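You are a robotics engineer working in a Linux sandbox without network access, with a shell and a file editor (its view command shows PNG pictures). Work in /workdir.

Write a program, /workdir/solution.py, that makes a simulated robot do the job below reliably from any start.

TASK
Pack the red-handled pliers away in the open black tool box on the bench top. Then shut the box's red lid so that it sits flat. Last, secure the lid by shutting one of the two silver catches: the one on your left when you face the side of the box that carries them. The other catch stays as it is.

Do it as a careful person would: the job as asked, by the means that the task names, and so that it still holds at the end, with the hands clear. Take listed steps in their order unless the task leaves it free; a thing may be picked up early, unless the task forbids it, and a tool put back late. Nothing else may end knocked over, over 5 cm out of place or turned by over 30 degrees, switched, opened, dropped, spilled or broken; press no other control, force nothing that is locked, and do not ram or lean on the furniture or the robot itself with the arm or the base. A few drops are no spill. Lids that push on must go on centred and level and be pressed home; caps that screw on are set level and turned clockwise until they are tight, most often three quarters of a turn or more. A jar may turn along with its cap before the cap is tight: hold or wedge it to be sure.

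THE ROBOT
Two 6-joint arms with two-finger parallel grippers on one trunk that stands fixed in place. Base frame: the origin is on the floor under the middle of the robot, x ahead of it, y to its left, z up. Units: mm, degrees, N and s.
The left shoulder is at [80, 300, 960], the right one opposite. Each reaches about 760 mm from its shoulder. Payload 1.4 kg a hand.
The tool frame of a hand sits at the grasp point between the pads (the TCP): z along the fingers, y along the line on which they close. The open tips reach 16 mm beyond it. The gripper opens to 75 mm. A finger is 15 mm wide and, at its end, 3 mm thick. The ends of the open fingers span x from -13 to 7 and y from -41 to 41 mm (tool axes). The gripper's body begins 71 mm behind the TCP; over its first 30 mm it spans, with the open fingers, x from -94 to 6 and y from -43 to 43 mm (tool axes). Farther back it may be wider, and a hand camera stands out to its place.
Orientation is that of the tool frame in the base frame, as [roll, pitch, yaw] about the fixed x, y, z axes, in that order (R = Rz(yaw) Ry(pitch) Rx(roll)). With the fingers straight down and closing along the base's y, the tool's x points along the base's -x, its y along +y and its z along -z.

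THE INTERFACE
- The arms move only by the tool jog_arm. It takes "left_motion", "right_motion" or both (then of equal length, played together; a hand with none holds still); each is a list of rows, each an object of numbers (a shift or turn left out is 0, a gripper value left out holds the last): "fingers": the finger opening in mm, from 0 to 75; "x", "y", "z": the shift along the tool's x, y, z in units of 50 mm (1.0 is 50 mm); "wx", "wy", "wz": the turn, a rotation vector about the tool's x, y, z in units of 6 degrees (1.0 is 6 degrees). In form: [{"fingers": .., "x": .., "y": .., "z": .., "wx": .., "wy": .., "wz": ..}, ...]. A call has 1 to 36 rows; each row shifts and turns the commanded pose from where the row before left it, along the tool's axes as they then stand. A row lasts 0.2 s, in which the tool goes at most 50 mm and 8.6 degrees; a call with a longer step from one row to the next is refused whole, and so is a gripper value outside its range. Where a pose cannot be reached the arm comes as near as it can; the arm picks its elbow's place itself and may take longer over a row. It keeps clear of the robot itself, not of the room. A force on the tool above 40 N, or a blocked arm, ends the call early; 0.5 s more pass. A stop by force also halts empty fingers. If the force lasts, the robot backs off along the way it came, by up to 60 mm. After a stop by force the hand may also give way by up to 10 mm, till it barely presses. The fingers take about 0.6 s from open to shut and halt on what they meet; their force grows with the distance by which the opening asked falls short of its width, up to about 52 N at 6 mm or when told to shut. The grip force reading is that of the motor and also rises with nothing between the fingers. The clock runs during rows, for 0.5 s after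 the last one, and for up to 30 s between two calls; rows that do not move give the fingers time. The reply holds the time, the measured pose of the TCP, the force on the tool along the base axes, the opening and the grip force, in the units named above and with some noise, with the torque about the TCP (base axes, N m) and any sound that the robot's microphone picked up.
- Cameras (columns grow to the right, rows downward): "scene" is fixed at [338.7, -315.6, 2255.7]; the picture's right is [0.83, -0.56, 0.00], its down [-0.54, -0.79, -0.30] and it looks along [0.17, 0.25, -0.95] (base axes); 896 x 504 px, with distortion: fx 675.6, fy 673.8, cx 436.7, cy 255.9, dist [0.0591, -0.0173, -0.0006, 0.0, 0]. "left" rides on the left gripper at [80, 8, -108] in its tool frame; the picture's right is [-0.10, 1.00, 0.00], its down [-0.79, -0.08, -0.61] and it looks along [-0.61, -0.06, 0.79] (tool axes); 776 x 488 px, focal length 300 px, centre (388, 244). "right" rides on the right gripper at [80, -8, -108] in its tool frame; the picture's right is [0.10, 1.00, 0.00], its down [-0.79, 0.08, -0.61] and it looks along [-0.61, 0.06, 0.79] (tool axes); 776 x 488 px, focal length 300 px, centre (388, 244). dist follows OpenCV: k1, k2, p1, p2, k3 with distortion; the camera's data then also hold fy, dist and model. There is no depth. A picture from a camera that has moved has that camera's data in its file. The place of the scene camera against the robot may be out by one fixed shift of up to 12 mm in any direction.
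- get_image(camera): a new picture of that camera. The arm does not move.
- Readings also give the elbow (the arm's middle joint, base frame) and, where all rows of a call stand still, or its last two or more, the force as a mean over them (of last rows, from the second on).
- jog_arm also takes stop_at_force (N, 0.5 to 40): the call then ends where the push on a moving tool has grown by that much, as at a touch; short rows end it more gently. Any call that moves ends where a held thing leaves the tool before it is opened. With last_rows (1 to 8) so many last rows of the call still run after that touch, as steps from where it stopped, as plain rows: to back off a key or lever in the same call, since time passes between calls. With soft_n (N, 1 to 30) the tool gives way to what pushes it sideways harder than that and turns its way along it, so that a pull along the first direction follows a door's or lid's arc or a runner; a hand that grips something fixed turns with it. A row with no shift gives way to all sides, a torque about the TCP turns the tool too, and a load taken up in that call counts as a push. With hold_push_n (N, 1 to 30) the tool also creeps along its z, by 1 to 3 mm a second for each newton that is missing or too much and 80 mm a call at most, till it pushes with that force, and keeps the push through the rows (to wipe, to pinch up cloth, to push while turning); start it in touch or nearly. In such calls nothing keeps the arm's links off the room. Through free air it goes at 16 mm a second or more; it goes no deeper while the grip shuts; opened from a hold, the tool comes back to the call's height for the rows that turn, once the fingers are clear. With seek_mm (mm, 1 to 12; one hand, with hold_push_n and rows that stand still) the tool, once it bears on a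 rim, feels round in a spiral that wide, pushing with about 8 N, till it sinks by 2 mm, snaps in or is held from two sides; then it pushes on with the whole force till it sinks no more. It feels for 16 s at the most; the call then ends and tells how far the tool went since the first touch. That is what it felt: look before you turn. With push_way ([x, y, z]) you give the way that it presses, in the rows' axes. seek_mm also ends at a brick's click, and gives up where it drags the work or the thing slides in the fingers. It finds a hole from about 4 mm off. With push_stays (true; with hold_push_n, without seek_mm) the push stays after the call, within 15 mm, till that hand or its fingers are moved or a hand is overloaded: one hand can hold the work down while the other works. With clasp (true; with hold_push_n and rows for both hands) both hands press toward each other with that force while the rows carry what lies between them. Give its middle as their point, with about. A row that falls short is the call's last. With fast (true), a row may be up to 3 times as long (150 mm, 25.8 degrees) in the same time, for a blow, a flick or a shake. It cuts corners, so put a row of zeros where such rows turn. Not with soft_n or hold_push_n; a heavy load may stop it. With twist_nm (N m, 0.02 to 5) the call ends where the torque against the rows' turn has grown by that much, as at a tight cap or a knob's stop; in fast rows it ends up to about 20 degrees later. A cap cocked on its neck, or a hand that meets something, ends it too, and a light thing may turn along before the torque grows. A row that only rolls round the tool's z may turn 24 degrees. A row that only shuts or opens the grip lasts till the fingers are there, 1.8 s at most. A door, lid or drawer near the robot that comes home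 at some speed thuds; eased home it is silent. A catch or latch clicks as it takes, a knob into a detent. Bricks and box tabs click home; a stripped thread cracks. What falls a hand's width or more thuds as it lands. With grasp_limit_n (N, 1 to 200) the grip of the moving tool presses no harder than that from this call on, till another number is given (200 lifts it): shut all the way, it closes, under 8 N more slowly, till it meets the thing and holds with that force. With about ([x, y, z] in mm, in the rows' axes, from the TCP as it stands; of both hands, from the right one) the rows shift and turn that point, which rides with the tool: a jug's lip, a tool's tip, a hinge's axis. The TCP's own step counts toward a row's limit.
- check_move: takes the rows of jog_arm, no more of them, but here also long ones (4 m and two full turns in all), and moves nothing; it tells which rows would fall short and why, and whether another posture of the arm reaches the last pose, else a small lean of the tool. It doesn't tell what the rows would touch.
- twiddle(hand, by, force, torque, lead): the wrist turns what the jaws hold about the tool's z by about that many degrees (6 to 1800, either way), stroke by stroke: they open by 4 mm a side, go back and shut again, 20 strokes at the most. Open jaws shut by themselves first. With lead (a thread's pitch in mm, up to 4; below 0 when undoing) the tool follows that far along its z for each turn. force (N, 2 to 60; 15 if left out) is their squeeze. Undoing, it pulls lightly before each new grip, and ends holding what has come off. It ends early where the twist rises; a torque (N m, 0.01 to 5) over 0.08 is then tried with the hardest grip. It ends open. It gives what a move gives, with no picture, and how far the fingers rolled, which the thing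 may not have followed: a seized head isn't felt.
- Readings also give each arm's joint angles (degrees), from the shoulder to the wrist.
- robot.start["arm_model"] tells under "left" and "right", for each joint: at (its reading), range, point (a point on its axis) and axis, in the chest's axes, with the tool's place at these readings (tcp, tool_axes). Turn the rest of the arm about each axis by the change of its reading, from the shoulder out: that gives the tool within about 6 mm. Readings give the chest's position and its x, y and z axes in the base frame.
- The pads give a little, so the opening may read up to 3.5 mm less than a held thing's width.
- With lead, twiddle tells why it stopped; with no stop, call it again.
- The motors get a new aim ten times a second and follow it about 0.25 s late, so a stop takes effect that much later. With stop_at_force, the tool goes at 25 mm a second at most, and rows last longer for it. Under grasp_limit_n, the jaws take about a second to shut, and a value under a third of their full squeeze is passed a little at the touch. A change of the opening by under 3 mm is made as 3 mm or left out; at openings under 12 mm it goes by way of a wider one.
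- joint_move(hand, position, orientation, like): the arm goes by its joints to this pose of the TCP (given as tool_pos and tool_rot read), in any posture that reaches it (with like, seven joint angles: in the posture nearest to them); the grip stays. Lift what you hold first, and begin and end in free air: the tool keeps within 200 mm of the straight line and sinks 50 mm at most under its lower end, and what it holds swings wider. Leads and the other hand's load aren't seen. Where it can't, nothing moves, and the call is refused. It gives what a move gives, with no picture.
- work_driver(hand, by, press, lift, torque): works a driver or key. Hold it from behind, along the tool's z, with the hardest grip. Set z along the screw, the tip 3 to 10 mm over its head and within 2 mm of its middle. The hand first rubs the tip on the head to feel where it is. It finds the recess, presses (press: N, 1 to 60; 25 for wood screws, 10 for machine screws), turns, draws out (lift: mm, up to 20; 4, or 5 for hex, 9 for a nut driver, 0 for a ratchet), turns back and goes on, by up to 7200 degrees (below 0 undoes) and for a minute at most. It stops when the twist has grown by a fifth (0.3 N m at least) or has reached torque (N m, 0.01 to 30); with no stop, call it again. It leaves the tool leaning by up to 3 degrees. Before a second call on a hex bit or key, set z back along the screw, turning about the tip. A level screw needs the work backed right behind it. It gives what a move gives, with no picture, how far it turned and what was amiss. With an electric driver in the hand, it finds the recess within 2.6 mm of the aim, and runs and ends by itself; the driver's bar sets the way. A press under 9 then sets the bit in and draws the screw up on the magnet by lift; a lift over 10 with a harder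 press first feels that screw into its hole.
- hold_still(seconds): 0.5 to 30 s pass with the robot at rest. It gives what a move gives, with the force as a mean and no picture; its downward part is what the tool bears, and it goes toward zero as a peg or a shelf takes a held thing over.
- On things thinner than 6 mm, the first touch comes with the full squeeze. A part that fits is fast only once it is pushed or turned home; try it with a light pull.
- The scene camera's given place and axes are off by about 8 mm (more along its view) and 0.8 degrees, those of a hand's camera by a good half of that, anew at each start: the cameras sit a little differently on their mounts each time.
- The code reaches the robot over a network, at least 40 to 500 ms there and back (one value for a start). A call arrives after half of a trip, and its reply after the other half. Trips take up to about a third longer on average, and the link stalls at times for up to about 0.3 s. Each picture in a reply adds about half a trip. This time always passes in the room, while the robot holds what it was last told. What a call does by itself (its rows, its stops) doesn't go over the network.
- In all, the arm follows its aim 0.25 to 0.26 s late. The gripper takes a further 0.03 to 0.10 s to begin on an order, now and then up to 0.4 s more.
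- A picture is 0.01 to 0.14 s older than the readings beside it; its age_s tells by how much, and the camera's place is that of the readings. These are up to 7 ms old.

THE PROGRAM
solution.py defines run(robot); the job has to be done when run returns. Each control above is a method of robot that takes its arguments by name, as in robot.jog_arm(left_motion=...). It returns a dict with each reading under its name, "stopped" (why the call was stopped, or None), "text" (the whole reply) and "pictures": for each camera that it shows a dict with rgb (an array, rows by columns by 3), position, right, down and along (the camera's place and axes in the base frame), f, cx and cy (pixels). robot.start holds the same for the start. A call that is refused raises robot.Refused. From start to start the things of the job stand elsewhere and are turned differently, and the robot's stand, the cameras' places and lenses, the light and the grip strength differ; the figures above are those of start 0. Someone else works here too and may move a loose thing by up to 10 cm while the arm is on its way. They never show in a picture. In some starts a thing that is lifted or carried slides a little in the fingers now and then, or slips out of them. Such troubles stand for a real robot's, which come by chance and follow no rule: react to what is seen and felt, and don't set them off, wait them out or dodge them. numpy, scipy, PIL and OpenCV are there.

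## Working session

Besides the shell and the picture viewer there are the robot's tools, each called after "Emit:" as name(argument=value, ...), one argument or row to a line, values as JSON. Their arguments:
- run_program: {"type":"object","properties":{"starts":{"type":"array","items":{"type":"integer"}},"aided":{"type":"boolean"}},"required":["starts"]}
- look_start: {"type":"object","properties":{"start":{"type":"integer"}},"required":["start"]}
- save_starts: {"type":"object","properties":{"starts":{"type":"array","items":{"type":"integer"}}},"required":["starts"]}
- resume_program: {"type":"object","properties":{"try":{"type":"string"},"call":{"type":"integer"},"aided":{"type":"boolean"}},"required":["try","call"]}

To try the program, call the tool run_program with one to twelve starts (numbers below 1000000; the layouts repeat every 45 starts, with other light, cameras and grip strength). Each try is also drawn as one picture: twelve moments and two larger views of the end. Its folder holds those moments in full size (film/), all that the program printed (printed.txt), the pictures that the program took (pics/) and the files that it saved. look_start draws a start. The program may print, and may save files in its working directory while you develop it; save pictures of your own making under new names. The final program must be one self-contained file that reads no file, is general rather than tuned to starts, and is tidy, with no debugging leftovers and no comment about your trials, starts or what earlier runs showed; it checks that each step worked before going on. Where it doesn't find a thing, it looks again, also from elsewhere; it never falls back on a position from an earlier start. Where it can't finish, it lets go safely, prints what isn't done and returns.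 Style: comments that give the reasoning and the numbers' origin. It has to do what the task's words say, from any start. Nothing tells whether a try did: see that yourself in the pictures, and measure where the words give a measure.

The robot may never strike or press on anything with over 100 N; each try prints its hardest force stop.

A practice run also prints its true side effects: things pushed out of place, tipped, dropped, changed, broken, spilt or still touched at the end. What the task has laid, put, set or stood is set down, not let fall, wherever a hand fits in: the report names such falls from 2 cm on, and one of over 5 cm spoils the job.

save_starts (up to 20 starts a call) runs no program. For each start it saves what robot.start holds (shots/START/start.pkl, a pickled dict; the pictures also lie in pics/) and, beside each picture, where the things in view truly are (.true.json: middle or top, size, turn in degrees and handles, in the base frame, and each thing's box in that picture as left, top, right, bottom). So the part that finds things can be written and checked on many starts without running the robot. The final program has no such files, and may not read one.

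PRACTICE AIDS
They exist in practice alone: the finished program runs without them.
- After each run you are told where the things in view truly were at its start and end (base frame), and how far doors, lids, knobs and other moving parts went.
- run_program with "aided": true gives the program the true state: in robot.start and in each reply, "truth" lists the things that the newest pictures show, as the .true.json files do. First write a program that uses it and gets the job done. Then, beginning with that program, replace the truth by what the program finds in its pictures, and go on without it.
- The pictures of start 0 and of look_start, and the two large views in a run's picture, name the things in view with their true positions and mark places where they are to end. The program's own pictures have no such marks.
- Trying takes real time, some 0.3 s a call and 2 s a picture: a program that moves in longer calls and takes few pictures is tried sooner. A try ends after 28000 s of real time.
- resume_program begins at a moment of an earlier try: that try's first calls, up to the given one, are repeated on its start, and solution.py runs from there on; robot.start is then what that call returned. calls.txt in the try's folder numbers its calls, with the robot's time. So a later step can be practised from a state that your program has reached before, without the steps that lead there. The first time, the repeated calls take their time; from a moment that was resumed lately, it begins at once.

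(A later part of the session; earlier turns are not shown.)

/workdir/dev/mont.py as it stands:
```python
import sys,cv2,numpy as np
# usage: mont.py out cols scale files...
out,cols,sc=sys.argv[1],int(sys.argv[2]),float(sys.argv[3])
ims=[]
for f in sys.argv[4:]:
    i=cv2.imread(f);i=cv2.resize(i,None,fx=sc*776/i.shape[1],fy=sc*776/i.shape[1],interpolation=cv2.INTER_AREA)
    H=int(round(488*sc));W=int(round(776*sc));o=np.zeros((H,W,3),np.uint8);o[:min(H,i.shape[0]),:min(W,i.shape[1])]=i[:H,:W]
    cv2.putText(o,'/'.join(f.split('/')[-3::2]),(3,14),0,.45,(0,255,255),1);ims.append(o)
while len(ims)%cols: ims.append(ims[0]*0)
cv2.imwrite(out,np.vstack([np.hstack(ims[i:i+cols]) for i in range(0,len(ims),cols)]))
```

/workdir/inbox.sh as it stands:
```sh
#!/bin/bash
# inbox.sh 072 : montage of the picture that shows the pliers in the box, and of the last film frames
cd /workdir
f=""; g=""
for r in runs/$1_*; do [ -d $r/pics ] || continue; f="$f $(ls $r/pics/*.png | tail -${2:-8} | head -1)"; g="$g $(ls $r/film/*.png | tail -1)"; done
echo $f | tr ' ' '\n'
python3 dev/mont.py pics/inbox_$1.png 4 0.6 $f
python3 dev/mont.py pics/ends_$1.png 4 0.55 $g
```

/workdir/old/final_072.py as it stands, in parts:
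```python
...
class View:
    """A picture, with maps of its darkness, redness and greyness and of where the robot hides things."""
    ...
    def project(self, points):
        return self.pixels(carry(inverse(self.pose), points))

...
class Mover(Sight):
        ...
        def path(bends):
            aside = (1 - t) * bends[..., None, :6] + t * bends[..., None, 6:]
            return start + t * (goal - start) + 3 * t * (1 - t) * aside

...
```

View /workdir/pics/inbox_072.png

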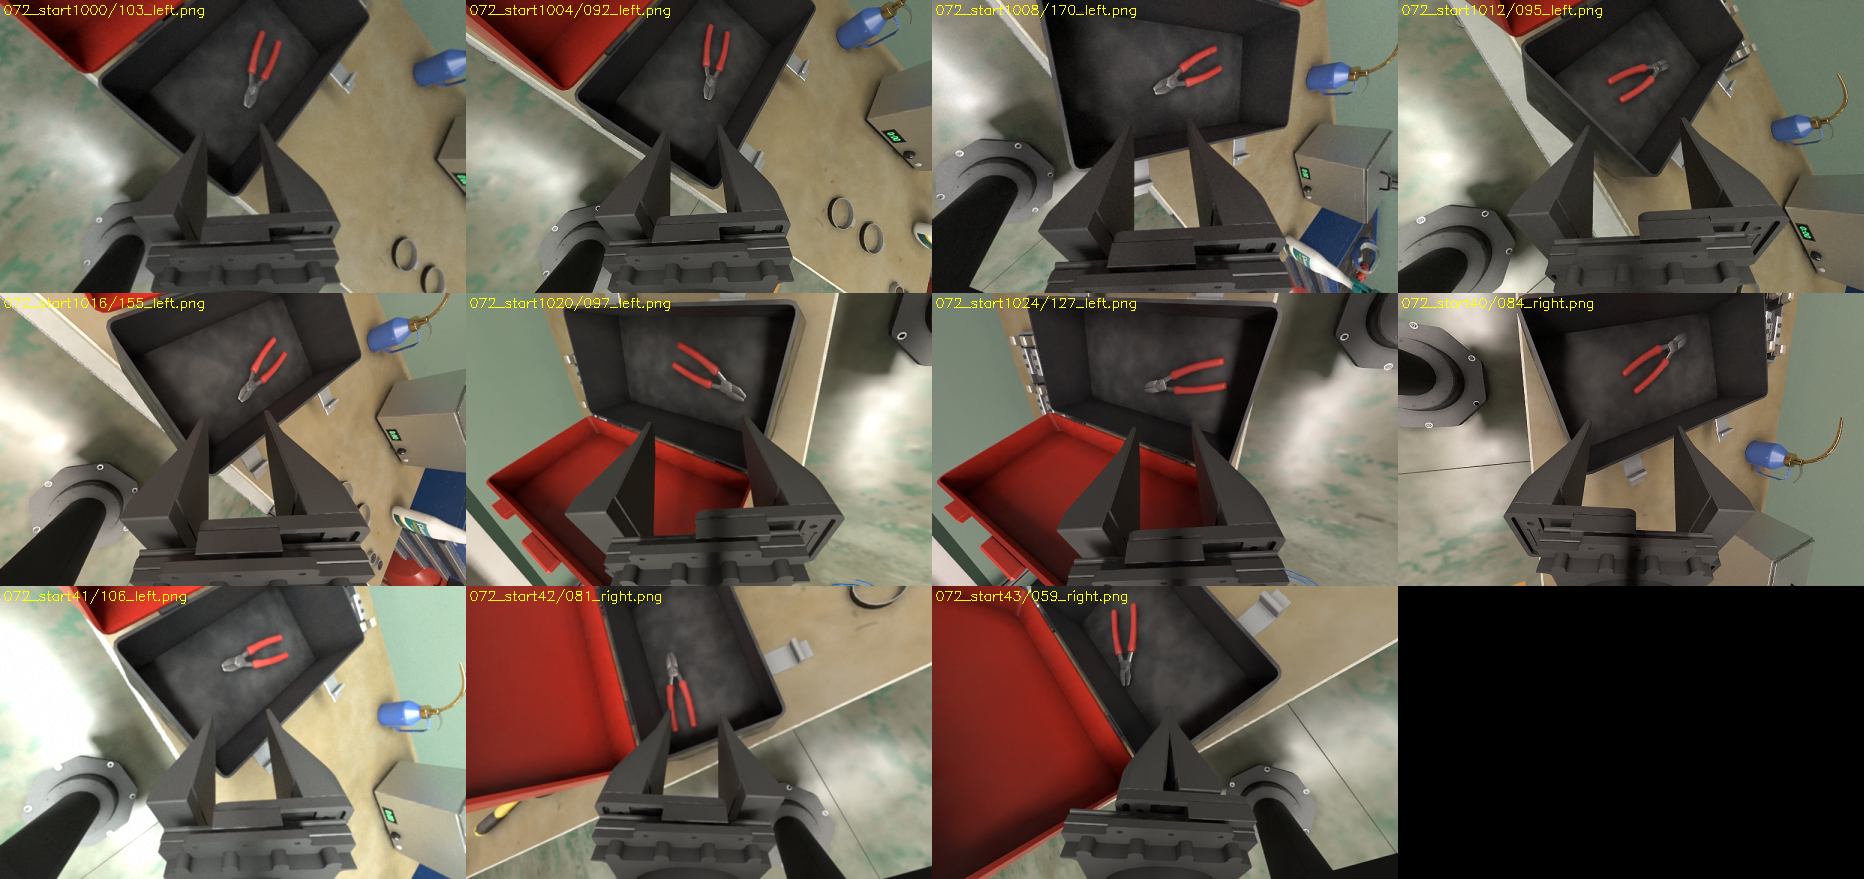

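View /workdir/pics/ends_072.png

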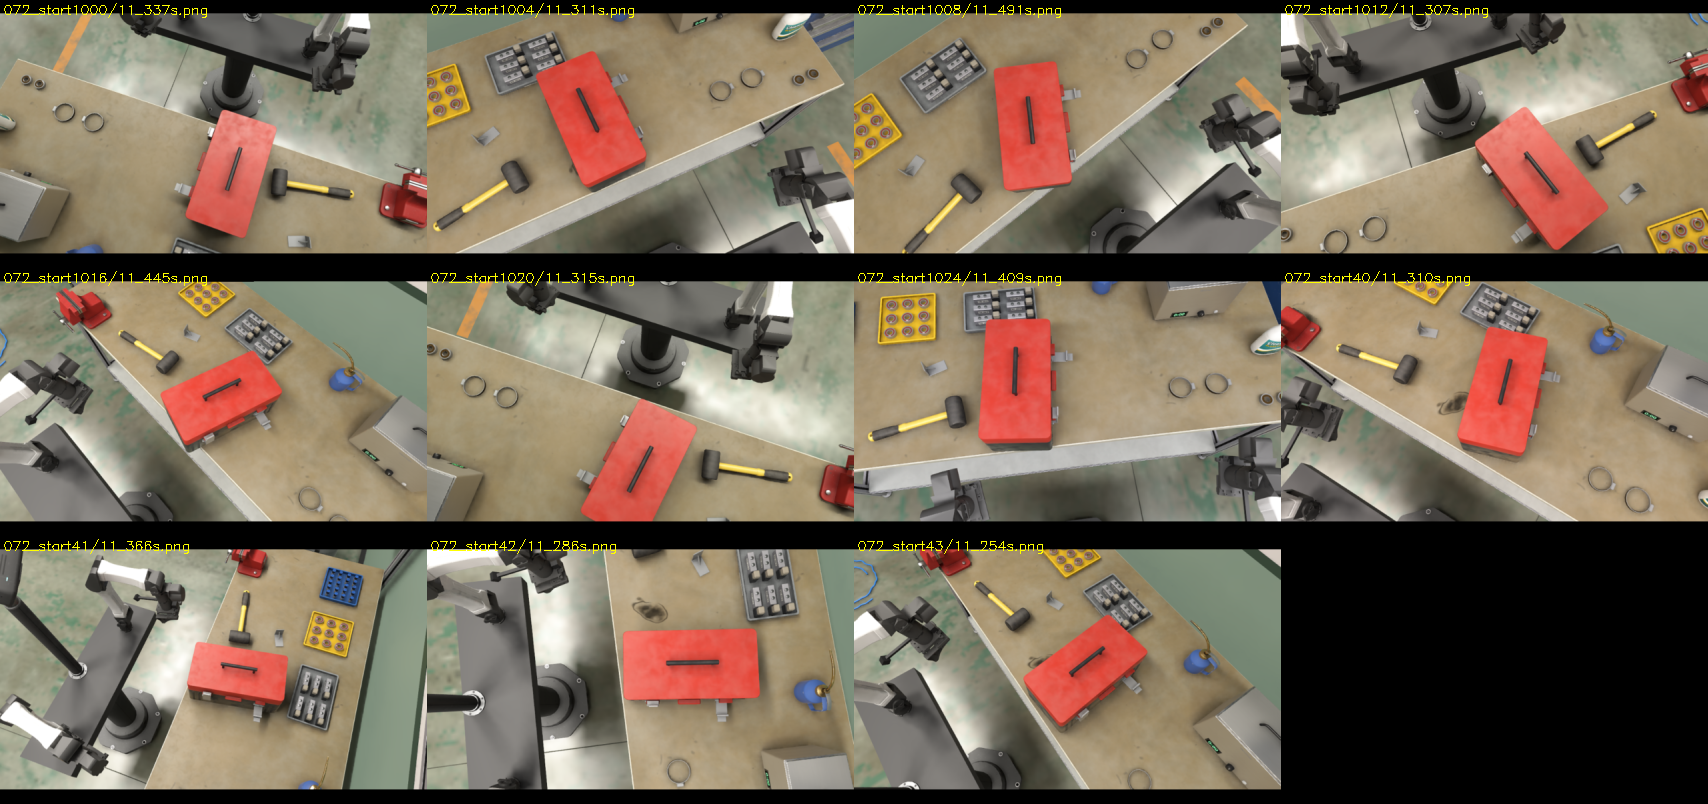

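```bash
cd /workdir; sed -n 38,62p runs/072_start43/calls.txt; python3 dev/mont.py pics/s43.png 3 0.7 runs/072_start43/pics/037_right.png runs/072_start43/pics/048_right.png runs/072_start43/pics/049_right.png runs/072_start43/film/0[4-6]*.png; cat runs/072_start43/pics/049_right.json
```

```text
38 111.3 s jog_arm
39 114.1 s jog_arm
40 117.6 s jog_arm
41 118.5 s joint_move
42 124.7 s jog_arm
43 124.8 s get_image
44 133.3 s jog_arm
45 134.2 s joint_move
46 139.1 s jog_arm
47 139.2 s get_image
48 139.7 s get_image
49 143.2 s jog_arm
50 148.3 s jog_arm
51 148.4 s get_image
52 150.4 s jog_arm
53 151.8 s jog_arm
54 153.2 s jog_arm
55 155.3 s jog_arm
56 158.1 s jog_arm
57 163.7 s jog_arm
58 165.7 s jog_arm
59 169.0 s jog_arm
60 171.6 s jog_arm
61 177.4 s jog_arm
62 183.1 s jog_arm
{"position": [548.7, 0.6, 1073.5], "right": [-0.1368, 0.915, 0.3795], "down": [-0.3451, -0.4032, 0.8476], "along": [0.9285, -0.0151, 0.371], "f": 300.3, "cx": 388.0, "cy": 244.0, "age_s": 0.105}
```

View /workdir/pics/s43.png

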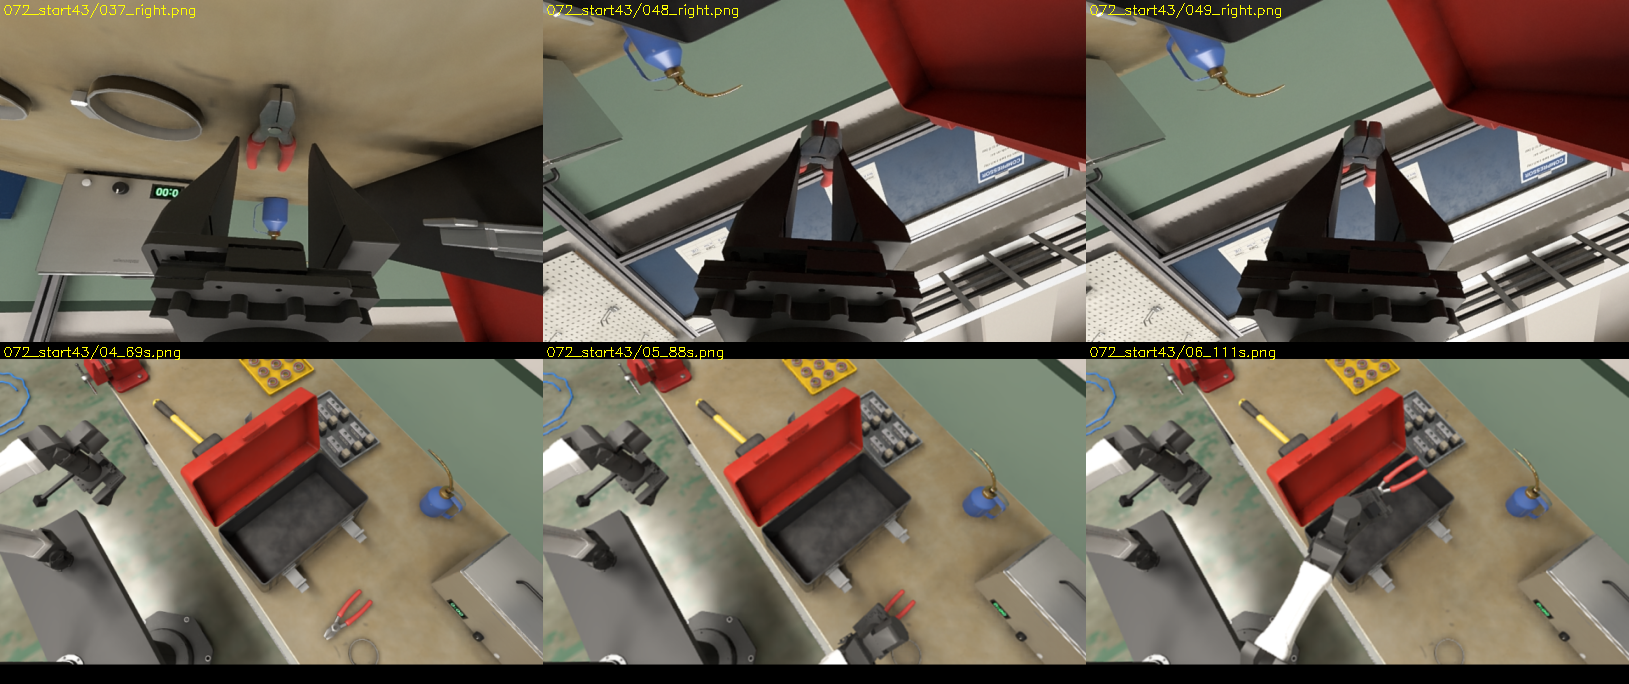

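```bash
cd /workdir; sed -n 24,48p runs/072_start43/calls.txt; for f in runs/072_start43/pics/0[345]*.json; do echo $f $(cut -c1-200 $f); done
```

```text
24 75.1 s get_image
25 81.3 s jog_arm
26 84.4 s jog_arm
27 84.5 s get_image
28 88.2 s jog_arm
29 89.7 s jog_arm
30 92.3 s jog_arm
31 93.9 s jog_arm
32 95.5 s jog_arm
33 98.3 s jog_arm
34 105.5 s jog_arm
35 105.6 s get_image
36 107.2 s get_image
37 109.1 s jog_arm
38 111.3 s jog_arm
39 114.1 s jog_arm
40 117.6 s jog_arm
41 118.5 s joint_move
42 124.7 s jog_arm
43 124.8 s get_image
44 133.3 s jog_arm
45 134.2 s joint_move
46 139.1 s jog_arm
47 139.2 s get_image
48 139.7 s get_image
runs/072_start43/pics/030_scene.json {"position": [393.8, -286.4, 1927.2], "right": [0.8115, -0.5844, 0.0], "down": [-0.5428, -0.7538, -0.3703], "along": [0.2164, 0.3005, -0.9289], "f": 595.1, "cx": 436.7, "cy": 255.9, "fy": 593.6, "dist
runs/072_start43/pics/033_right.json {"position": [459.5, -305.3, 1056.4], "right": [-0.0612, 0.9899, -0.1284], "down": [0.4147, 0.1423, 0.8987], "along": [0.9079, 0.0018, -0.4192], "f": 300.3, "cx": 388.0, "cy": 244.0, "age_s": 0.121}
runs/072_start43/pics/037_right.json {"position": [464.2, -349.2, 941.4], "right": [-0.2064, 0.9772, -0.048], "down": [0.2776, 0.1055, 0.9549], "along": [0.9383, 0.1838, -0.293], "f": 300.3, "cx": 388.0, "cy": 244.0, "age_s": 0.112}
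runs/072_start43/pics/048_right.json {"position": [548.7, 0.5, 1073.5], "right": [-0.1367, 0.915, 0.3794], "down": [-0.3449, -0.403, 0.8478], "along": [0.9286, -0.015, 0.3707], "f": 300.3, "cx": 388.0, "cy": 244.0, "age_s": 0.134}
runs/072_start43/pics/049_right.json {"position": [548.7, 0.6, 1073.5], "right": [-0.1368, 0.915, 0.3795], "down": [-0.3451, -0.4032, 0.8476], "along": [0.9285, -0.0151, 0.371], "f": 300.3, "cx": 388.0, "cy": 244.0, "age_s": 0.105}
runs/072_start43/pics/059_right.json {"position": [485.8, -57.6, 1207.6], "right": [-0.5036, -0.8069, -0.3089], "down": [-0.8503, 0.5261, 0.0119], "along": [0.153, 0.2687, -0.951], "f": 300.3, "cx": 388.0, "cy": 244.0, "age_s": 0.107}
```

Emit:
run_program(
  starts=[89,1021,1027,1001,1002,1003,1005,1006,1007,1009,1010,1011],
)

```text
start 89: the simulator could not run this start; take another

start 1021: the program ran to its end; ended at 426 s after 172 calls; force stops 1, the hardest at 40 N; side effects: none; picture: runs/073_start1021/film.png
truly, at the start (base frame, mm): pliers middle [588.0, -278.0, 868.0], turned 142.0 degrees; tool box top [702.0, 121.0, 863.0], turned 33.0 degrees; tool box lid middle [607.0, 269.0, 1078.0], turned to 105.0 degrees (shut 0.0, open 105.0); tool box left catch middle [685.0, -60.0, 939.0], turned to 90.0 degrees (shut 0.0, open 90.0); oily hose clamp middle [680.0, -426.0, 866.0], turned 0.0 degrees; rubber mallet middle [650.0, 500.0, 889.0], turned -80.0 degrees; oily hose clamp middle [680.0, -556.0, 866.0], turned 0.0 degrees; tool box middle [702.0, 121.0, 921.0], turned 33.0 degrees
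truly, at the end (base frame, mm): tool box lid middle [703.0, 116.0, 1026.0], turned to -0.0 degrees (shut 0.0, open 105.0); tool box left catch middle [673.0, -43.0, 986.0], turned to 0.0 degrees (shut 0.0, open 90.0); rubber mallet middle [650.0, 500.0, 889.0], turned -80.0 degrees; oily hose clamp middle [680.0, -426.0, 866.0], turned 0.0 degrees
truly, parts that move: tool box lid turns from 0 (shut) to 105 (open) degrees: 105 at the start, -0 to 105 on the way, -0 at the end; tool box left catch turns from 0 (shut) to 90 (open) degrees: 90 at the start, -0 to 90 on the way, 0 at the end; ultrasonic bath timer knob turns from 0 (shut) to 270 (open) degrees: 0 at the start, 0 to 0 on the way, 0 at the end; tool box right catch turns from 0 (shut) to 90 (open) degrees: 90 at the start, 90 to 90 on the way, 90 at the end

start 1027: the program ran to its end; ended at 475 s after 174 calls; force stops 0; side effects: none; picture: runs/073_start1027/film.png
truly, at the start (base frame, mm): pliers middle [586.0, -267.0, 868.0], turned 111.0 degrees; tool box top [756.0, 46.0, 863.0], turned 10.0 degrees; tool box lid middle [726.0, 219.0, 1078.0], turned to 105.0 degrees (shut 0.0, open 105.0); tool box left catch middle [670.0, -114.0, 939.0], turned to 90.0 degrees (shut 0.0, open 90.0); rubber mallet middle [650.0, 450.0, 889.0], turned -80.0 degrees; oily hose clamp middle [680.0, -476.0, 866.0], turned 0.0 degrees; oily hose clamp middle [680.0, -606.0, 866.0], turned 0.0 degrees; tool box middle [756.0, 46.0, 921.0], turned 10.0 degrees
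truly, at the end (base frame, mm): tool box lid middle [757.0, 42.0, 1026.0], turned to -0.0 degrees (shut 0.0, open 105.0); tool box left catch middle [666.0, -92.0, 986.0], turned to 0.0 degrees (shut 0.0, open 90.0); rubber mallet middle [650.0, 450.0, 889.0], turned -80.0 degrees
truly, parts that move: tool box lid turns from 0 (shut) to 105 (open) degrees: 105 at the start, -0 to 105 on the way, -0 at the end; tool box left catch turns from 0 (shut) to 90 (open) degrees: 90 at the start, -0 to 90 on the way, 0 at the end; tool box right catch turns from 0 (shut) to 90 (open) degrees: 90 at the start, 90 to 90 on the way, 90 at the end

start 1001: the program ran to its end; ended at 347 s after 126 calls; force stops 0; side effects: none; picture: runs/073_start1001/film.png
truly, at the start (base frame, mm): pliers middle [594.0, -200.0, 868.0], turned -58.0 degrees; tool box top [685.0, 46.0, 863.0], turned 0.0 degrees; tool box lid middle [685.0, 221.0, 1078.0], turned to 105.0 degrees (shut 0.0, open 105.0); tool box left catch middle [573.0, -97.0, 939.0], turned to 90.0 degrees (shut 0.0, open 90.0); rubber mallet middle [650.0, 500.0, 889.0], turned -80.0 degrees; oily hose clamp middle [680.0, -426.0, 866.0], turned 0.0 degrees; tool box middle [685.0, 46.0, 921.0], turned 0.0 degrees; oily hose clamp middle [680.0, -556.0, 866.0], turned 0.0 degrees
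truly, at the end (base frame, mm): tool box lid middle [685.0, 42.0, 1026.0], turned to -0.0 degrees (shut 0.0, open 105.0); tool box left catch middle [573.0, -74.0, 986.0], turned to 0.0 degrees (shut 0.0, open 90.0); rubber mallet middle [650.0, 500.0, 889.0], turned -80.0 degrees
truly, parts that move: tool box lid turns from 0 (shut) to 105 (open) degrees: 105 at the start, -0 to 105 on the way, -0 at the end; tool box left catch turns from 0 (shut) to 90 (open) degrees: 90 at the start, -0 to 90 on the way, 0 at the end; tool box right catch turns from 0 (shut) to 90 (open) degrees: 90 at the start, 90 to 90 on the way, 90 at the end

start 1002: the program ran to its end; ended at 302 s after 116 calls; force stops 0; side effects: none; picture: runs/073_start1002/film.png
truly, at the start (base frame, mm): pliers middle [640.0, -130.0, 868.0], turned -17.0 degrees; tool box top [684.0, 144.0, 863.0], turned 0.0 degrees; tool box lid middle [683.0, 319.0, 1078.0], turned to 105.0 degrees (shut 0.0, open 105.0); tool box left catch middle [573.0, 0.0, 939.0], turned to 90.0 degrees (shut 0.0, open 90.0); oily hose clamp middle [630.0, -426.0, 866.0], turned 0.0 degrees; rubber mallet middle [600.0, 500.0, 889.0], turned -80.0 degrees; oily hose clamp middle [630.0, -556.0, 866.0], turned 0.0 degrees; tool box middle [684.0, 144.0, 921.0], turned 0.0 degrees
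truly, at the end (base frame, mm): tool box lid middle [684.0, 140.0, 1026.0], turned to -0.0 degrees (shut 0.0, open 105.0); tool box left catch middle [573.0, 22.0, 986.0], turned to 0.0 degrees (shut 0.0, open 90.0); rubber mallet middle [600.0, 500.0, 889.0], turned -80.0 degrees; oily hose clamp middle [630.0, -426.0, 866.0], turned 0.0 degrees
truly, parts that move: tool box lid turns from 0 (shut) to 105 (open) degrees: 105 at the start, -0 to 105 on the way, -0 at the end; tool box left catch turns from 0 (shut) to 90 (open) degrees: 90 at the start, 0 to 90 on the way, 0 at the end; tool box right catch turns from 0 (shut) to 90 (open) degrees: 90 at the start, 90 to 90 on the way, 90 at the end

start 1003: the program ran to its end; ended at 304 s after 111 calls; force stops 0; side effects: none; picture: runs/073_start1003/film.png
truly, at the start (base frame, mm): pliers middle [660.0, -186.0, 868.0], turned -150.0 degrees; tool box top [652.0, 187.0, 863.0], turned -2.0 degrees; tool box lid middle [657.0, 362.0, 1078.0], turned to 105.0 degrees (shut 0.0, open 105.0); tool box left catch middle [536.0, 47.0, 939.0], turned to 90.0 degrees (shut 0.0, open 90.0); oily hose clamp middle [630.0, -376.0, 866.0], turned 0.0 degrees; oily hose clamp middle [630.0, -506.0, 866.0], turned 0.0 degrees; rubber mallet middle [600.0, 550.0, 889.0], turned -80.0 degrees; tool box middle [652.0, 187.0, 921.0], turned -2.0 degrees
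truly, at the end (base frame, mm): tool box lid middle [652.0, 183.0, 1026.0], turned to -0.0 degrees (shut 0.0, open 105.0); tool box left catch middle [536.0, 70.0, 986.0], turned to 0.0 degrees (shut 0.0, open 90.0); rubber mallet middle [600.0, 550.0, 889.0], turned -80.0 degrees; oily hose clamp middle [636.0, -418.0, 866.0], turned 4.0 degrees; tool box middle [652.0, 187.0, 921.0], turned -2.0 degrees; oily hose clamp middle [630.0, -507.0, 866.0], turned 0.0 degrees; greasy bearing middle [550.0, -650.0, 866.0], turned 0.0 degrees
truly, parts that move: tool box lid turns from 0 (shut) to 105 (open) degrees: 105 at the start, -0 to 105 on the way, -0 at the end; tool box left catch turns from 0 (shut) to 90 (open) degrees: 90 at the start, -0 to 90 on the way, 0 at the end; tool box right catch turns from 0 (shut) to 90 (open) degrees: 90 at the start, 90 to 90 on the way, 90 at the end; ultrasonic bath timer knob turns from 0 (shut) to 270 (open) degrees: 0 at the start, 0 to 0 on the way, 0 at the end; ultrasonic bath power button slides from 0 (shut) to 2 (open) mm: -0 at the start, -0 to -0 on the way, -0 at the end

start 1005: the program ran to its end; ended at 256 s after 97 calls; force stops 0; side effects: none; picture: runs/073_start1005/film.png
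truly, at the start (base frame, mm): pliers middle [670.0, -211.0, 868.0], turned -120.0 degrees; tool box top [710.0, -2.0, 863.0], turned 0.0 degrees; tool box lid middle [710.0, 173.0, 1078.0], turned to 105.0 degrees (shut 0.0, open 105.0); tool box left catch middle [598.0, -145.0, 939.0], turned to 90.0 degrees (shut 0.0, open 90.0); rubber mallet middle [650.0, 450.0, 889.0], turned -80.0 degrees; oily hose clamp middle [680.0, -476.0, 866.0], turned 0.0 degrees; oily hose clamp middle [680.0, -606.0, 866.0], turned 0.0 degrees; tool box middle [710.0, -2.0, 921.0], turned 0.0 degrees
truly, at the end (base frame, mm): tool box lid middle [710.0, -6.0, 1026.0], turned to -0.0 degrees (shut 0.0, open 105.0); tool box left catch middle [598.0, -123.0, 986.0], turned to 0.0 degrees (shut 0.0, open 90.0); rubber mallet middle [650.0, 450.0, 889.0], turned -80.0 degrees
truly, parts that move: tool box lid turns from 0 (shut) to 105 (open) degrees: 105 at the start, -0 to 105 on the way, -0 at the end; tool box left catch turns from 0 (shut) to 90 (open) degrees: 90 at the start, -0 to 90 on the way, 0 at the end; tool box right catch turns from 0 (shut) to 90 (open) degrees: 90 at the start, 90 to 90 on the way, 90 at the end

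start 1006: the program ran to its end; ended at 264 s after 94 calls; force stops 0; side effects: none; picture: runs/073_start1006/film.png
truly, at the start (base frame, mm): pliers middle [578.0, -380.0, 868.0], turned -1.0 degrees; tool box top [675.0, -14.0, 863.0], turned -26.0 degrees; tool box lid middle [753.0, 143.0, 1078.0], turned to 105.0 degrees (shut 0.0, open 105.0); tool box left catch middle [511.0, -92.0, 939.0], turned to 90.0 degrees (shut 0.0, open 90.0); rubber mallet middle [600.0, 450.0, 889.0], turned -80.0 degrees; greasy bearing middle [550.0, -750.0, 866.0], turned 0.0 degrees; oily hose clamp middle [630.0, -606.0, 866.0], turned 0.0 degrees; oily hose clamp middle [630.0, -476.0, 866.0], turned 0.0 degrees; greasy bearing middle [550.0, -810.0, 866.0], turned 0.0 degrees; steel angle bracket middle [810.0, 360.0, 885.0], turned -70.0 degrees; tool box middle [675.0, -14.0, 921.0], turned -26.0 degrees
truly, at the end (base frame, mm): tool box lid middle [674.0, -17.0, 1026.0], turned to -0.0 degrees (shut 0.0, open 105.0); tool box left catch middle [522.0, -71.0, 986.0], turned to 0.0 degrees (shut 0.0, open 90.0); rubber mallet middle [600.0, 450.0, 889.0], turned -80.0 degrees; oily hose clamp middle [630.0, -476.0, 866.0], turned 0.0 degrees
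truly, parts that move: tool box lid turns from 0 (shut) to 105 (open) degrees: 105 at the start, -0 to 105 on the way, -0 at the end; tool box left catch turns from 0 (shut) to 90 (open) degrees: 90 at the start, -0 to 90 on the way, 0 at the end; tool box right catch turns from 0 (shut) to 90 (open) degrees: 90 at the start, 90 to 90 on the way, 90 at the end; ultrasonic bath timer knob turns from 0 (shut) to 270 (open) degrees: 0 at the start, 0 to 0 on the way, 0 at the end

start 1007: the program ran to its end; ended at 375 s after 142 calls; force stops 0; side effects: none; picture: runs/073_start1007/film.png
truly, at the start (base frame, mm): pliers middle [745.0, -241.0, 868.0], turned 46.0 degrees; tool box top [694.0, 160.0, 863.0], turned -17.0 degrees; tool box lid middle [746.0, 328.0, 1078.0], turned to 105.0 degrees (shut 0.0, open 105.0); tool box left catch middle [545.0, 57.0, 939.0], turned to 90.0 degrees (shut 0.0, open 90.0); oily hose clamp middle [680.0, -376.0, 866.0], turned 0.0 degrees; rubber mallet middle [650.0, 550.0, 889.0], turned -80.0 degrees; tool box middle [694.0, 160.0, 921.0], turned -17.0 degrees; oily hose clamp middle [680.0, -506.0, 866.0], turned 0.0 degrees; greasy bearing middle [600.0, -650.0, 866.0], turned 0.0 degrees
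truly, at the end (base frame, mm): tool box lid middle [693.0, 156.0, 1026.0], turned to -0.0 degrees (shut 0.0, open 105.0); tool box left catch middle [552.0, 79.0, 986.0], turned to 0.0 degrees (shut 0.0, open 90.0); rubber mallet middle [650.0, 550.0, 889.0], turned -80.0 degrees; oily hose clamp middle [680.0, -376.0, 866.0], turned 0.0 degrees
truly, parts that move: tool box lid turns from 0 (shut) to 105 (open) degrees: 105 at the start, -0 to 105 on the way, -0 at the end; tool box left catch turns from 0 (shut) to 90 (open) degrees: 90 at the start, -0 to 90 on the way, 0 at the end; tool box right catch turns from 0 (shut) to 90 (open) degrees: 90 at the start, 90 to 90 on the way, 90 at the end; ultrasonic bath timer knob turns from 0 (shut) to 270 (open) degrees: 0 at the start, 0 to 0 on the way, 0 at the end; spray bottle trigger turns from 0 (shut) to 20 (open) degrees: -0 at the start, -0 to -0 on the way, -0 at the end; ultrasonic bath power button slides from 0 (shut) to 2 (open) mm: -0 at the start, -0 to -0 on the way, -0 at the end

start 1009: the program ran to its end; ended at 401 s after 149 calls; force stops 0; side effects: none; picture: runs/073_start1009/film.png
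truly, at the start (base frame, mm): pliers middle [759.0, -187.0, 868.0], turned 122.0 degrees; tool box top [682.0, 131.0, 863.0], turned 22.0 degrees; tool box lid middle [617.0, 294.0, 1078.0], turned to 105.0 degrees (shut 0.0, open 105.0); tool box left catch middle [630.0, -43.0, 939.0], turned to 90.0 degrees (shut 0.0, open 90.0); oily hose clamp middle [630.0, -376.0, 866.0], turned 0.0 degrees; oily hose clamp middle [630.0, -506.0, 866.0], turned 0.0 degrees; rubber mallet middle [600.0, 550.0, 889.0], turned -80.0 degrees; greasy bearing middle [550.0, -650.0, 866.0], turned 0.0 degrees; tool box middle [682.0, 131.0, 921.0], turned 22.0 degrees; greasy bearing middle [550.0, -710.0, 866.0], turned 0.0 degrees
truly, at the end (base frame, mm): tool box lid middle [683.0, 128.0, 1026.0], turned to -0.0 degrees (shut 0.0, open 105.0); tool box left catch middle [622.0, -22.0, 986.0], turned to 0.0 degrees (shut 0.0, open 90.0); oily hose clamp middle [630.0, -376.0, 866.0], turned 0.0 degrees; rubber mallet middle [600.0, 550.0, 889.0], turned -80.0 degrees; oily hose clamp middle [630.0, -506.0, 866.0], turned 0.0 degrees; greasy bearing middle [550.0, -650.0, 866.0], turned 0.0 degrees
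truly, parts that move: tool box lid turns from 0 (shut) to 105 (open) degrees: 105 at the start, -0 to 105 on the way, -0 at the end; tool box left catch turns from 0 (shut) to 90 (open) degrees: 90 at the start, -0 to 90 on the way, 0 at the end; tool box right catch turns from 0 (shut) to 90 (open) degrees: 90 at the start, 90 to 90 on the way, 90 at the end; ultrasonic bath timer knob turns from 0 (shut) to 270 (open) degrees: 0 at the start, 0 to 0 on the way, 0 at the end; ultrasonic bath power button slides from 0 (shut) to 2 (open) mm: -0 at the start, -0 to -0 on the way, -0 at the end; spray bottle trigger turns from 0 (shut) to 20 (open) degrees: -0 at the start, -0 to -0 on the way, -0 at the end

start 1010: the program ran to its end; ended at 329 s after 128 calls; force stops 0; side effects: none; picture: runs/073_start1010/film.png
truly, at the start (base frame, mm): pliers middle [660.0, -310.0, 868.0], turned 19.0 degrees; tool box top [691.0, -36.0, 863.0], turned 18.0 degrees; tool box lid middle [637.0, 131.0, 1078.0], turned to 105.0 degrees (shut 0.0, open 105.0); tool box left catch middle [628.0, -206.0, 939.0], turned to 90.0 degrees (shut 0.0, open 90.0); rubber mallet middle [650.0, 350.0, 889.0], turned -80.0 degrees; tool box middle [691.0, -36.0, 921.0], turned 18.0 degrees; oily hose clamp middle [680.0, -576.0, 866.0], turned 0.0 degrees; vice screw bar middle [465.0, 700.0, 906.0], turned to -0.0 degrees (shut 0.0, open 200.0); vice jaw middle [540.0, 700.0, 930.0], slid to -0.0 (shut 0.0, open 80.0)
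truly, at the end (base frame, mm): tool box lid middle [692.0, -39.0, 1026.0], turned to -0.0 degrees (shut 0.0, open 105.0); tool box left catch middle [621.0, -184.0, 986.0], turned to 0.0 degrees (shut 0.0, open 90.0); rubber mallet middle [650.0, 350.0, 889.0], turned -80.0 degrees; vice screw bar middle [465.0, 700.0, 906.0], turned to -0.0 degrees (shut 0.0, open 200.0)
truly, parts that move: tool box lid turns from 0 (shut) to 105 (open) degrees: 105 at the start, -0 to 105 on the way, -0 at the end; tool box left catch turns from 0 (shut) to 90 (open) degrees: 90 at the start, -0 to 90 on the way, 0 at the end; vice screw bar turns from 0 (shut) to 200 (open) degrees: -0 at the start, -0 to -0 on the way, -0 at the end; vice jaw slides from 0 (shut) to 80 (open) mm: -0 at the start, -0 to -0 on the way, -0 at the end; tool box right catch turns from 0 (shut) to 90 (open) degrees: 90 at the start, 90 to 90 on the way, 90 at the end

start 1011: the program ran to its end; ended at 306 s after 112 calls; force stops 0; side effects: none; picture: runs/073_start1011/film.png
truly, at the start (base frame, mm): pliers middle [693.0, -345.0, 868.0], turned -146.0 degrees; tool box top [680.0, 99.0, 863.0], turned 21.0 degrees; tool box lid middle [617.0, 263.0, 1078.0], turned to 105.0 degrees (shut 0.0, open 105.0); tool box left catch middle [626.0, -74.0, 939.0], turned to 90.0 degrees (shut 0.0, open 90.0); oily hose clamp middle [680.0, -476.0, 866.0], turned 0.0 degrees; rubber mallet middle [650.0, 450.0, 889.0], turned -80.0 degrees; oily hose clamp middle [680.0, -606.0, 866.0], turned 0.0 degrees; tool box middle [680.0, 99.0, 921.0], turned 21.0 degrees
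truly, at the end (base frame, mm): tool box lid middle [683.0, 94.0, 1026.0], turned to -0.0 degrees (shut 0.0, open 105.0); tool box left catch middle [621.0, -55.0, 986.0], turned to 0.0 degrees (shut 0.0, open 90.0); rubber mallet middle [650.0, 450.0, 889.0], turned -80.0 degrees
truly, parts that move: tool box lid turns from 0 (shut) to 105 (open) degrees: 105 at the start, -0 to 105 on the way, -0 at the end; tool box left catch turns from 0 (shut) to 90 (open) degrees: 90 at the start, -0 to 90 on the way, 0 at the end; tool box right catch turns from 0 (shut) to 90 (open) degrees: 90 at the start, 90 to 90 on the way, 90 at the end; ultrasonic bath timer knob turns from 0 (shut) to 270 (open) degrees: 0 at the start, 0 to 0 on the way, 0 at the end; ultrasonic bath power button slides from 0 (shut) to 2 (open) mm: -0 at the start, -0 to -0 on the way, -0 at the end
```

```bash
cd /workdir; for r in runs/073_*; do [ -d $r/pics ] || continue; echo "== $r: $(cat $r/printed.txt 2>/dev/null | head -3)"; ls $r/pics | grep png | tr '\n' ' ' | sed -e 's/.png//g' -e 's/_left/l/g' -e 's/_right/r/g' -e 's/_scene/S/g'; echo; done; ./inbox.sh 073 >/dev/null; ls runs/073_start1003/film; python3 dev/mont.py pics/s1003.png 3 0.7 runs/073_start1003/pics/0[3-6]*.png runs/073_start1003/film/0[4-7]*.png
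```

```text
== runs/073_start1001: 
000l 000r 000S 001S 005S 010l 013l 016l 022r 025r 027r 030S 033r 046r 050r 065r 066l 069l 081l 082l 105l 107l 108l 112l 128l 129l 132l 140r 
== runs/073_start1002: 
000l 000r 000S 001S 005S 010l 013l 016l 022r 025r 027r 030S 033r 037r 050r 051l 054l 068l 069l 090l 092l 093l 097l 098S 115l 116l 119l 126r 
== runs/073_start1003: 
000l 000r 000S 001S 005S 010l 012l 015l 021r 024r 026r 029S 032r 036r 039r 043r 057r 058l 061l 075l 076l 093l 096l 097l 100l 115l 116l 119l 125r 
== runs/073_start1005: 
000l 000r 000S 001S 005S 010l 012l 015l 021r 023r 026r 029S 032r 036r 050r 051r 069r 073l 074l 078l 092l 093l 097l 103r 
== runs/073_start1006: 
000l 000r 000S 001S 005S 010l 013l 015l 021r 024r 027r 030S 032r 037r 047r 048r 066r 069r 073l 074l 078l 090l 091l 095l 101r 
== runs/073_start1007: 
000l 000r 000S 001S 005S 010l 013l 016l 022r 024r 027r 030S 033r 045r 049r 064r 065l 068l 083l 084l 097l 100l 101l 104l 117l 118l 121l 128r 146S 149l 155r 
== runs/073_start1009: 
000l 000r 000S 001S 005S 010l 013l 016l 022r 025r 027r 030S 033r 045r 049r 061r 062l 065l 077l 078l 096l 098l 099l 103l 119l 120l 124l 129r 150S 153l 161r 
== runs/073_start1010: 
000l 000r 000S 001S 005S 010l 013l 016l 021r 024r 027r 030S 033r 037r 048r 049r 067r 071l 072l 076l 094l 095l 098l 104r 124S 127l 133r 
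== runs/073_start1011: 
000l 000r 000S 001S 005S 010l 013l 016l 022r 024r 027r 030S 033r 037r 050r 051l 054l 067l 068l 087l 090l 093l 094l 097l 109l 110l 114l 120r 
== runs/073_start1021: 
000l 000r 000S 001S 005S 010l 012l 015l 020r 023r 025r 028S 031r 035r 045r 046r 070r 075l 076l 080l 085S 087l 088l 092l 107l 108l 112l 118r 144S 147l 153r 178S 181l 186r 
== runs/073_start1027: 
000l 000r 000S 001S 005S 010l 013l 016l 022r 024r 027r 030S 033r 037r 055r 056l 059l 072l 075l 076l 077S 095r 106r 110r 121r 122l 124l 137l 138l 156l 159l 160l 163l 174l 175l 179l 189r 
00_0s.png
01_7s.png
02_31s.png
03_58s.png
04_81s.png
05_102s.png
06_120s.png
07_145s.png
08_178s.png
09_227s.png
10_271s.png
11_304s.png
```

View /workdir/pics/s1003.png

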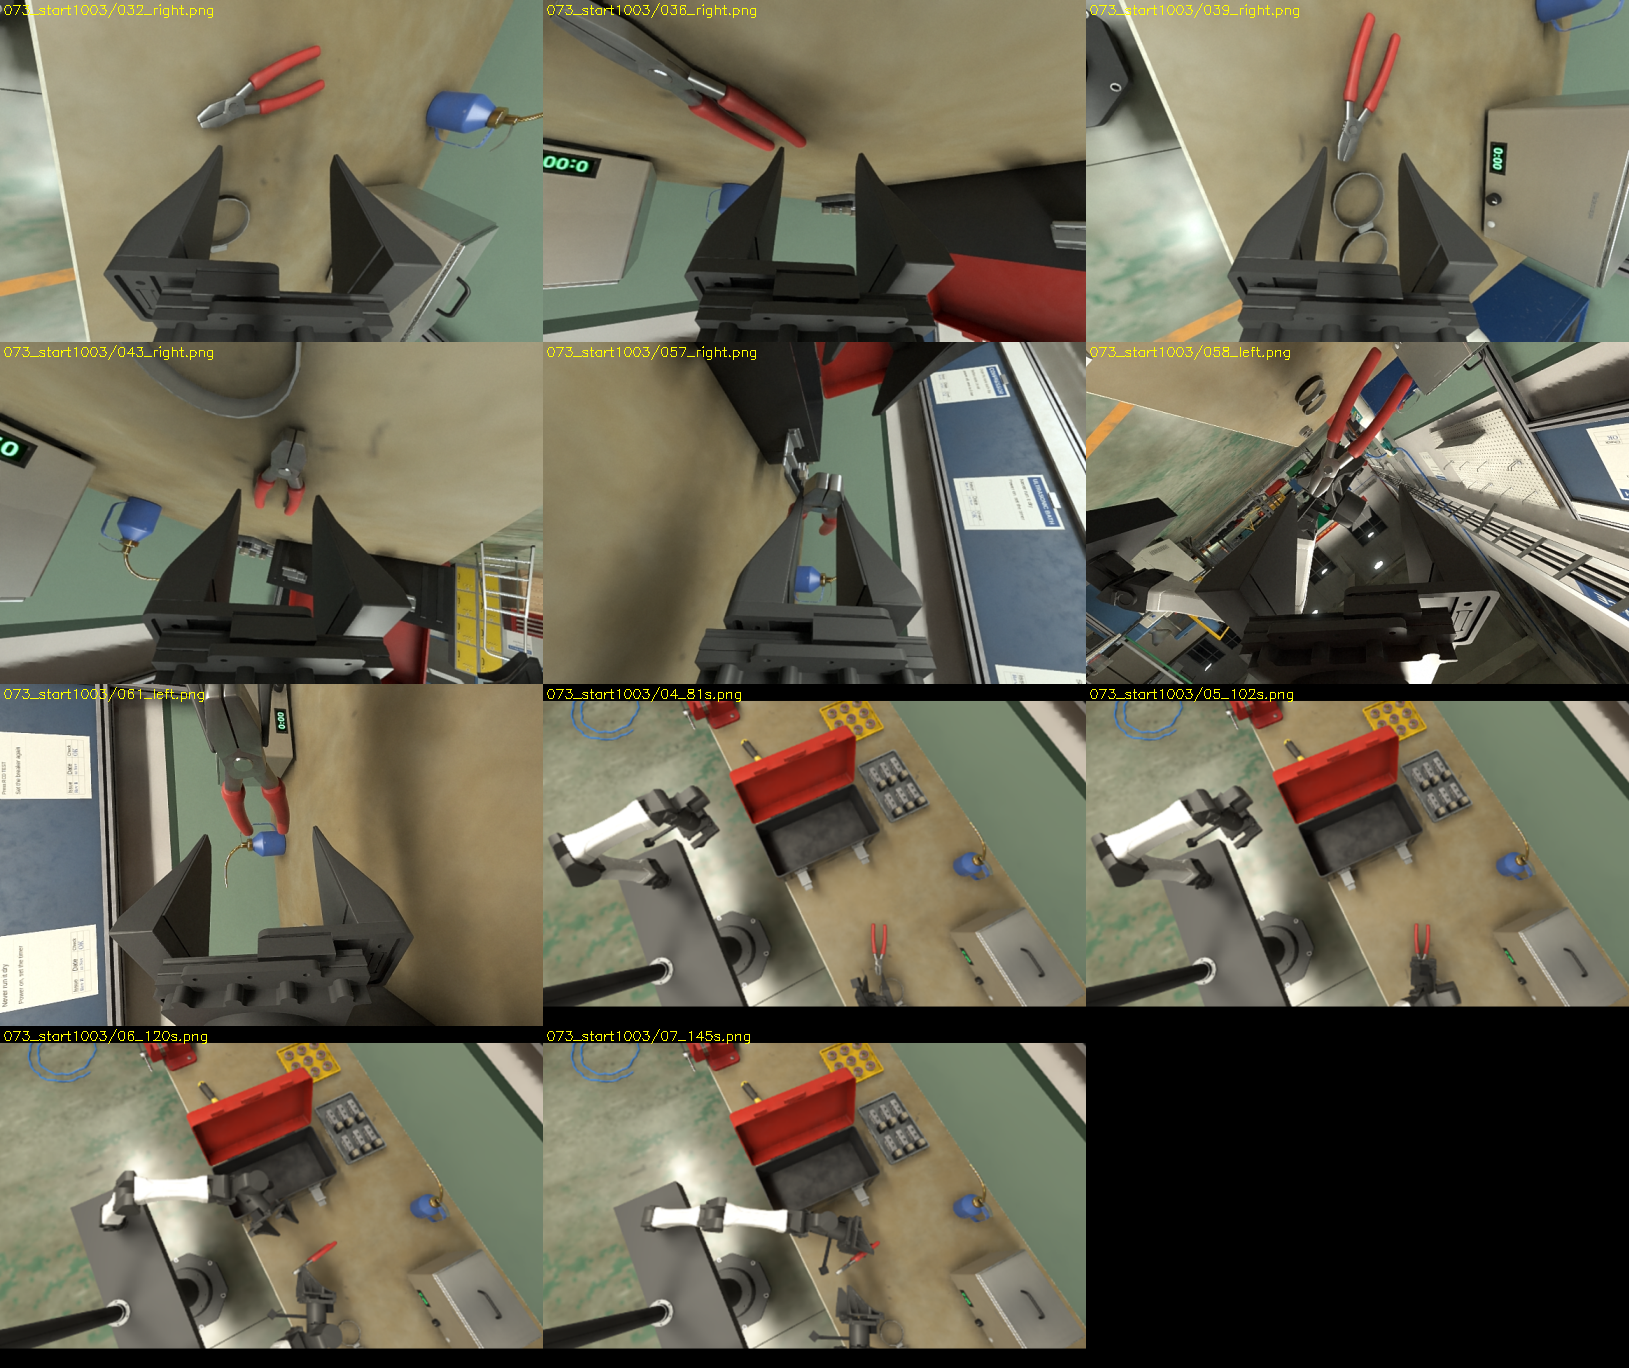

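```bash
cd /workdir; cat > dev/t110.py <<'EOF'
import sys,json,glob
sys.path.insert(0,'/workdir')
import importlib.util,numpy as np,cv2
sp=importlib.util.spec_from_file_location('s','/workdir/old/final_072.py');S=importlib.util.module_from_spec(sp);sp.loader.exec_module(S)
out=[]
for n in ('029_scene','032_right','039_right','043_right'):
    p=f'/workdir/runs/073_start1003/pics/{n}'
    d=json.load(open(p+'.json'));im=cv2.imread(p+'.png');d['rgb']=im[...,::-1]
    v=S.View(d)
    xs=np.arange(540,760,.5);ys=np.arange(-560,-200,.5)
    P=np.array([[(x,y,866) for y in ys[::-1]] for x in xs[::-1]]).reshape(-1,3)
    u=v.project(P).astype(np.float32).reshape(len(xs),len(ys),2)
    t=cv2.remap(im,u[...,0],u[...,1],cv2.INTER_LINEAR)
    for (x,y),c in (((630,-376),(0,255,0)),((636,-418),(0,0,255)),((630,-506),(0,255,0))):
        cv2.drawMarker(t,(int((-200-y)*2),int((760-x)*2)),c,cv2.MARKER_CROSS,14,1)
    cv2.putText(t,n,(5,20),0,.7,(0,255,255),2);out.append(t)
cv2.imwrite('/workdir/pics/c1003.png',np.vstack([np.hstack(out[:2]),np.hstack(out[2:])]))
EOF
python3 dev/t110.py
```

```text
(no output)
```

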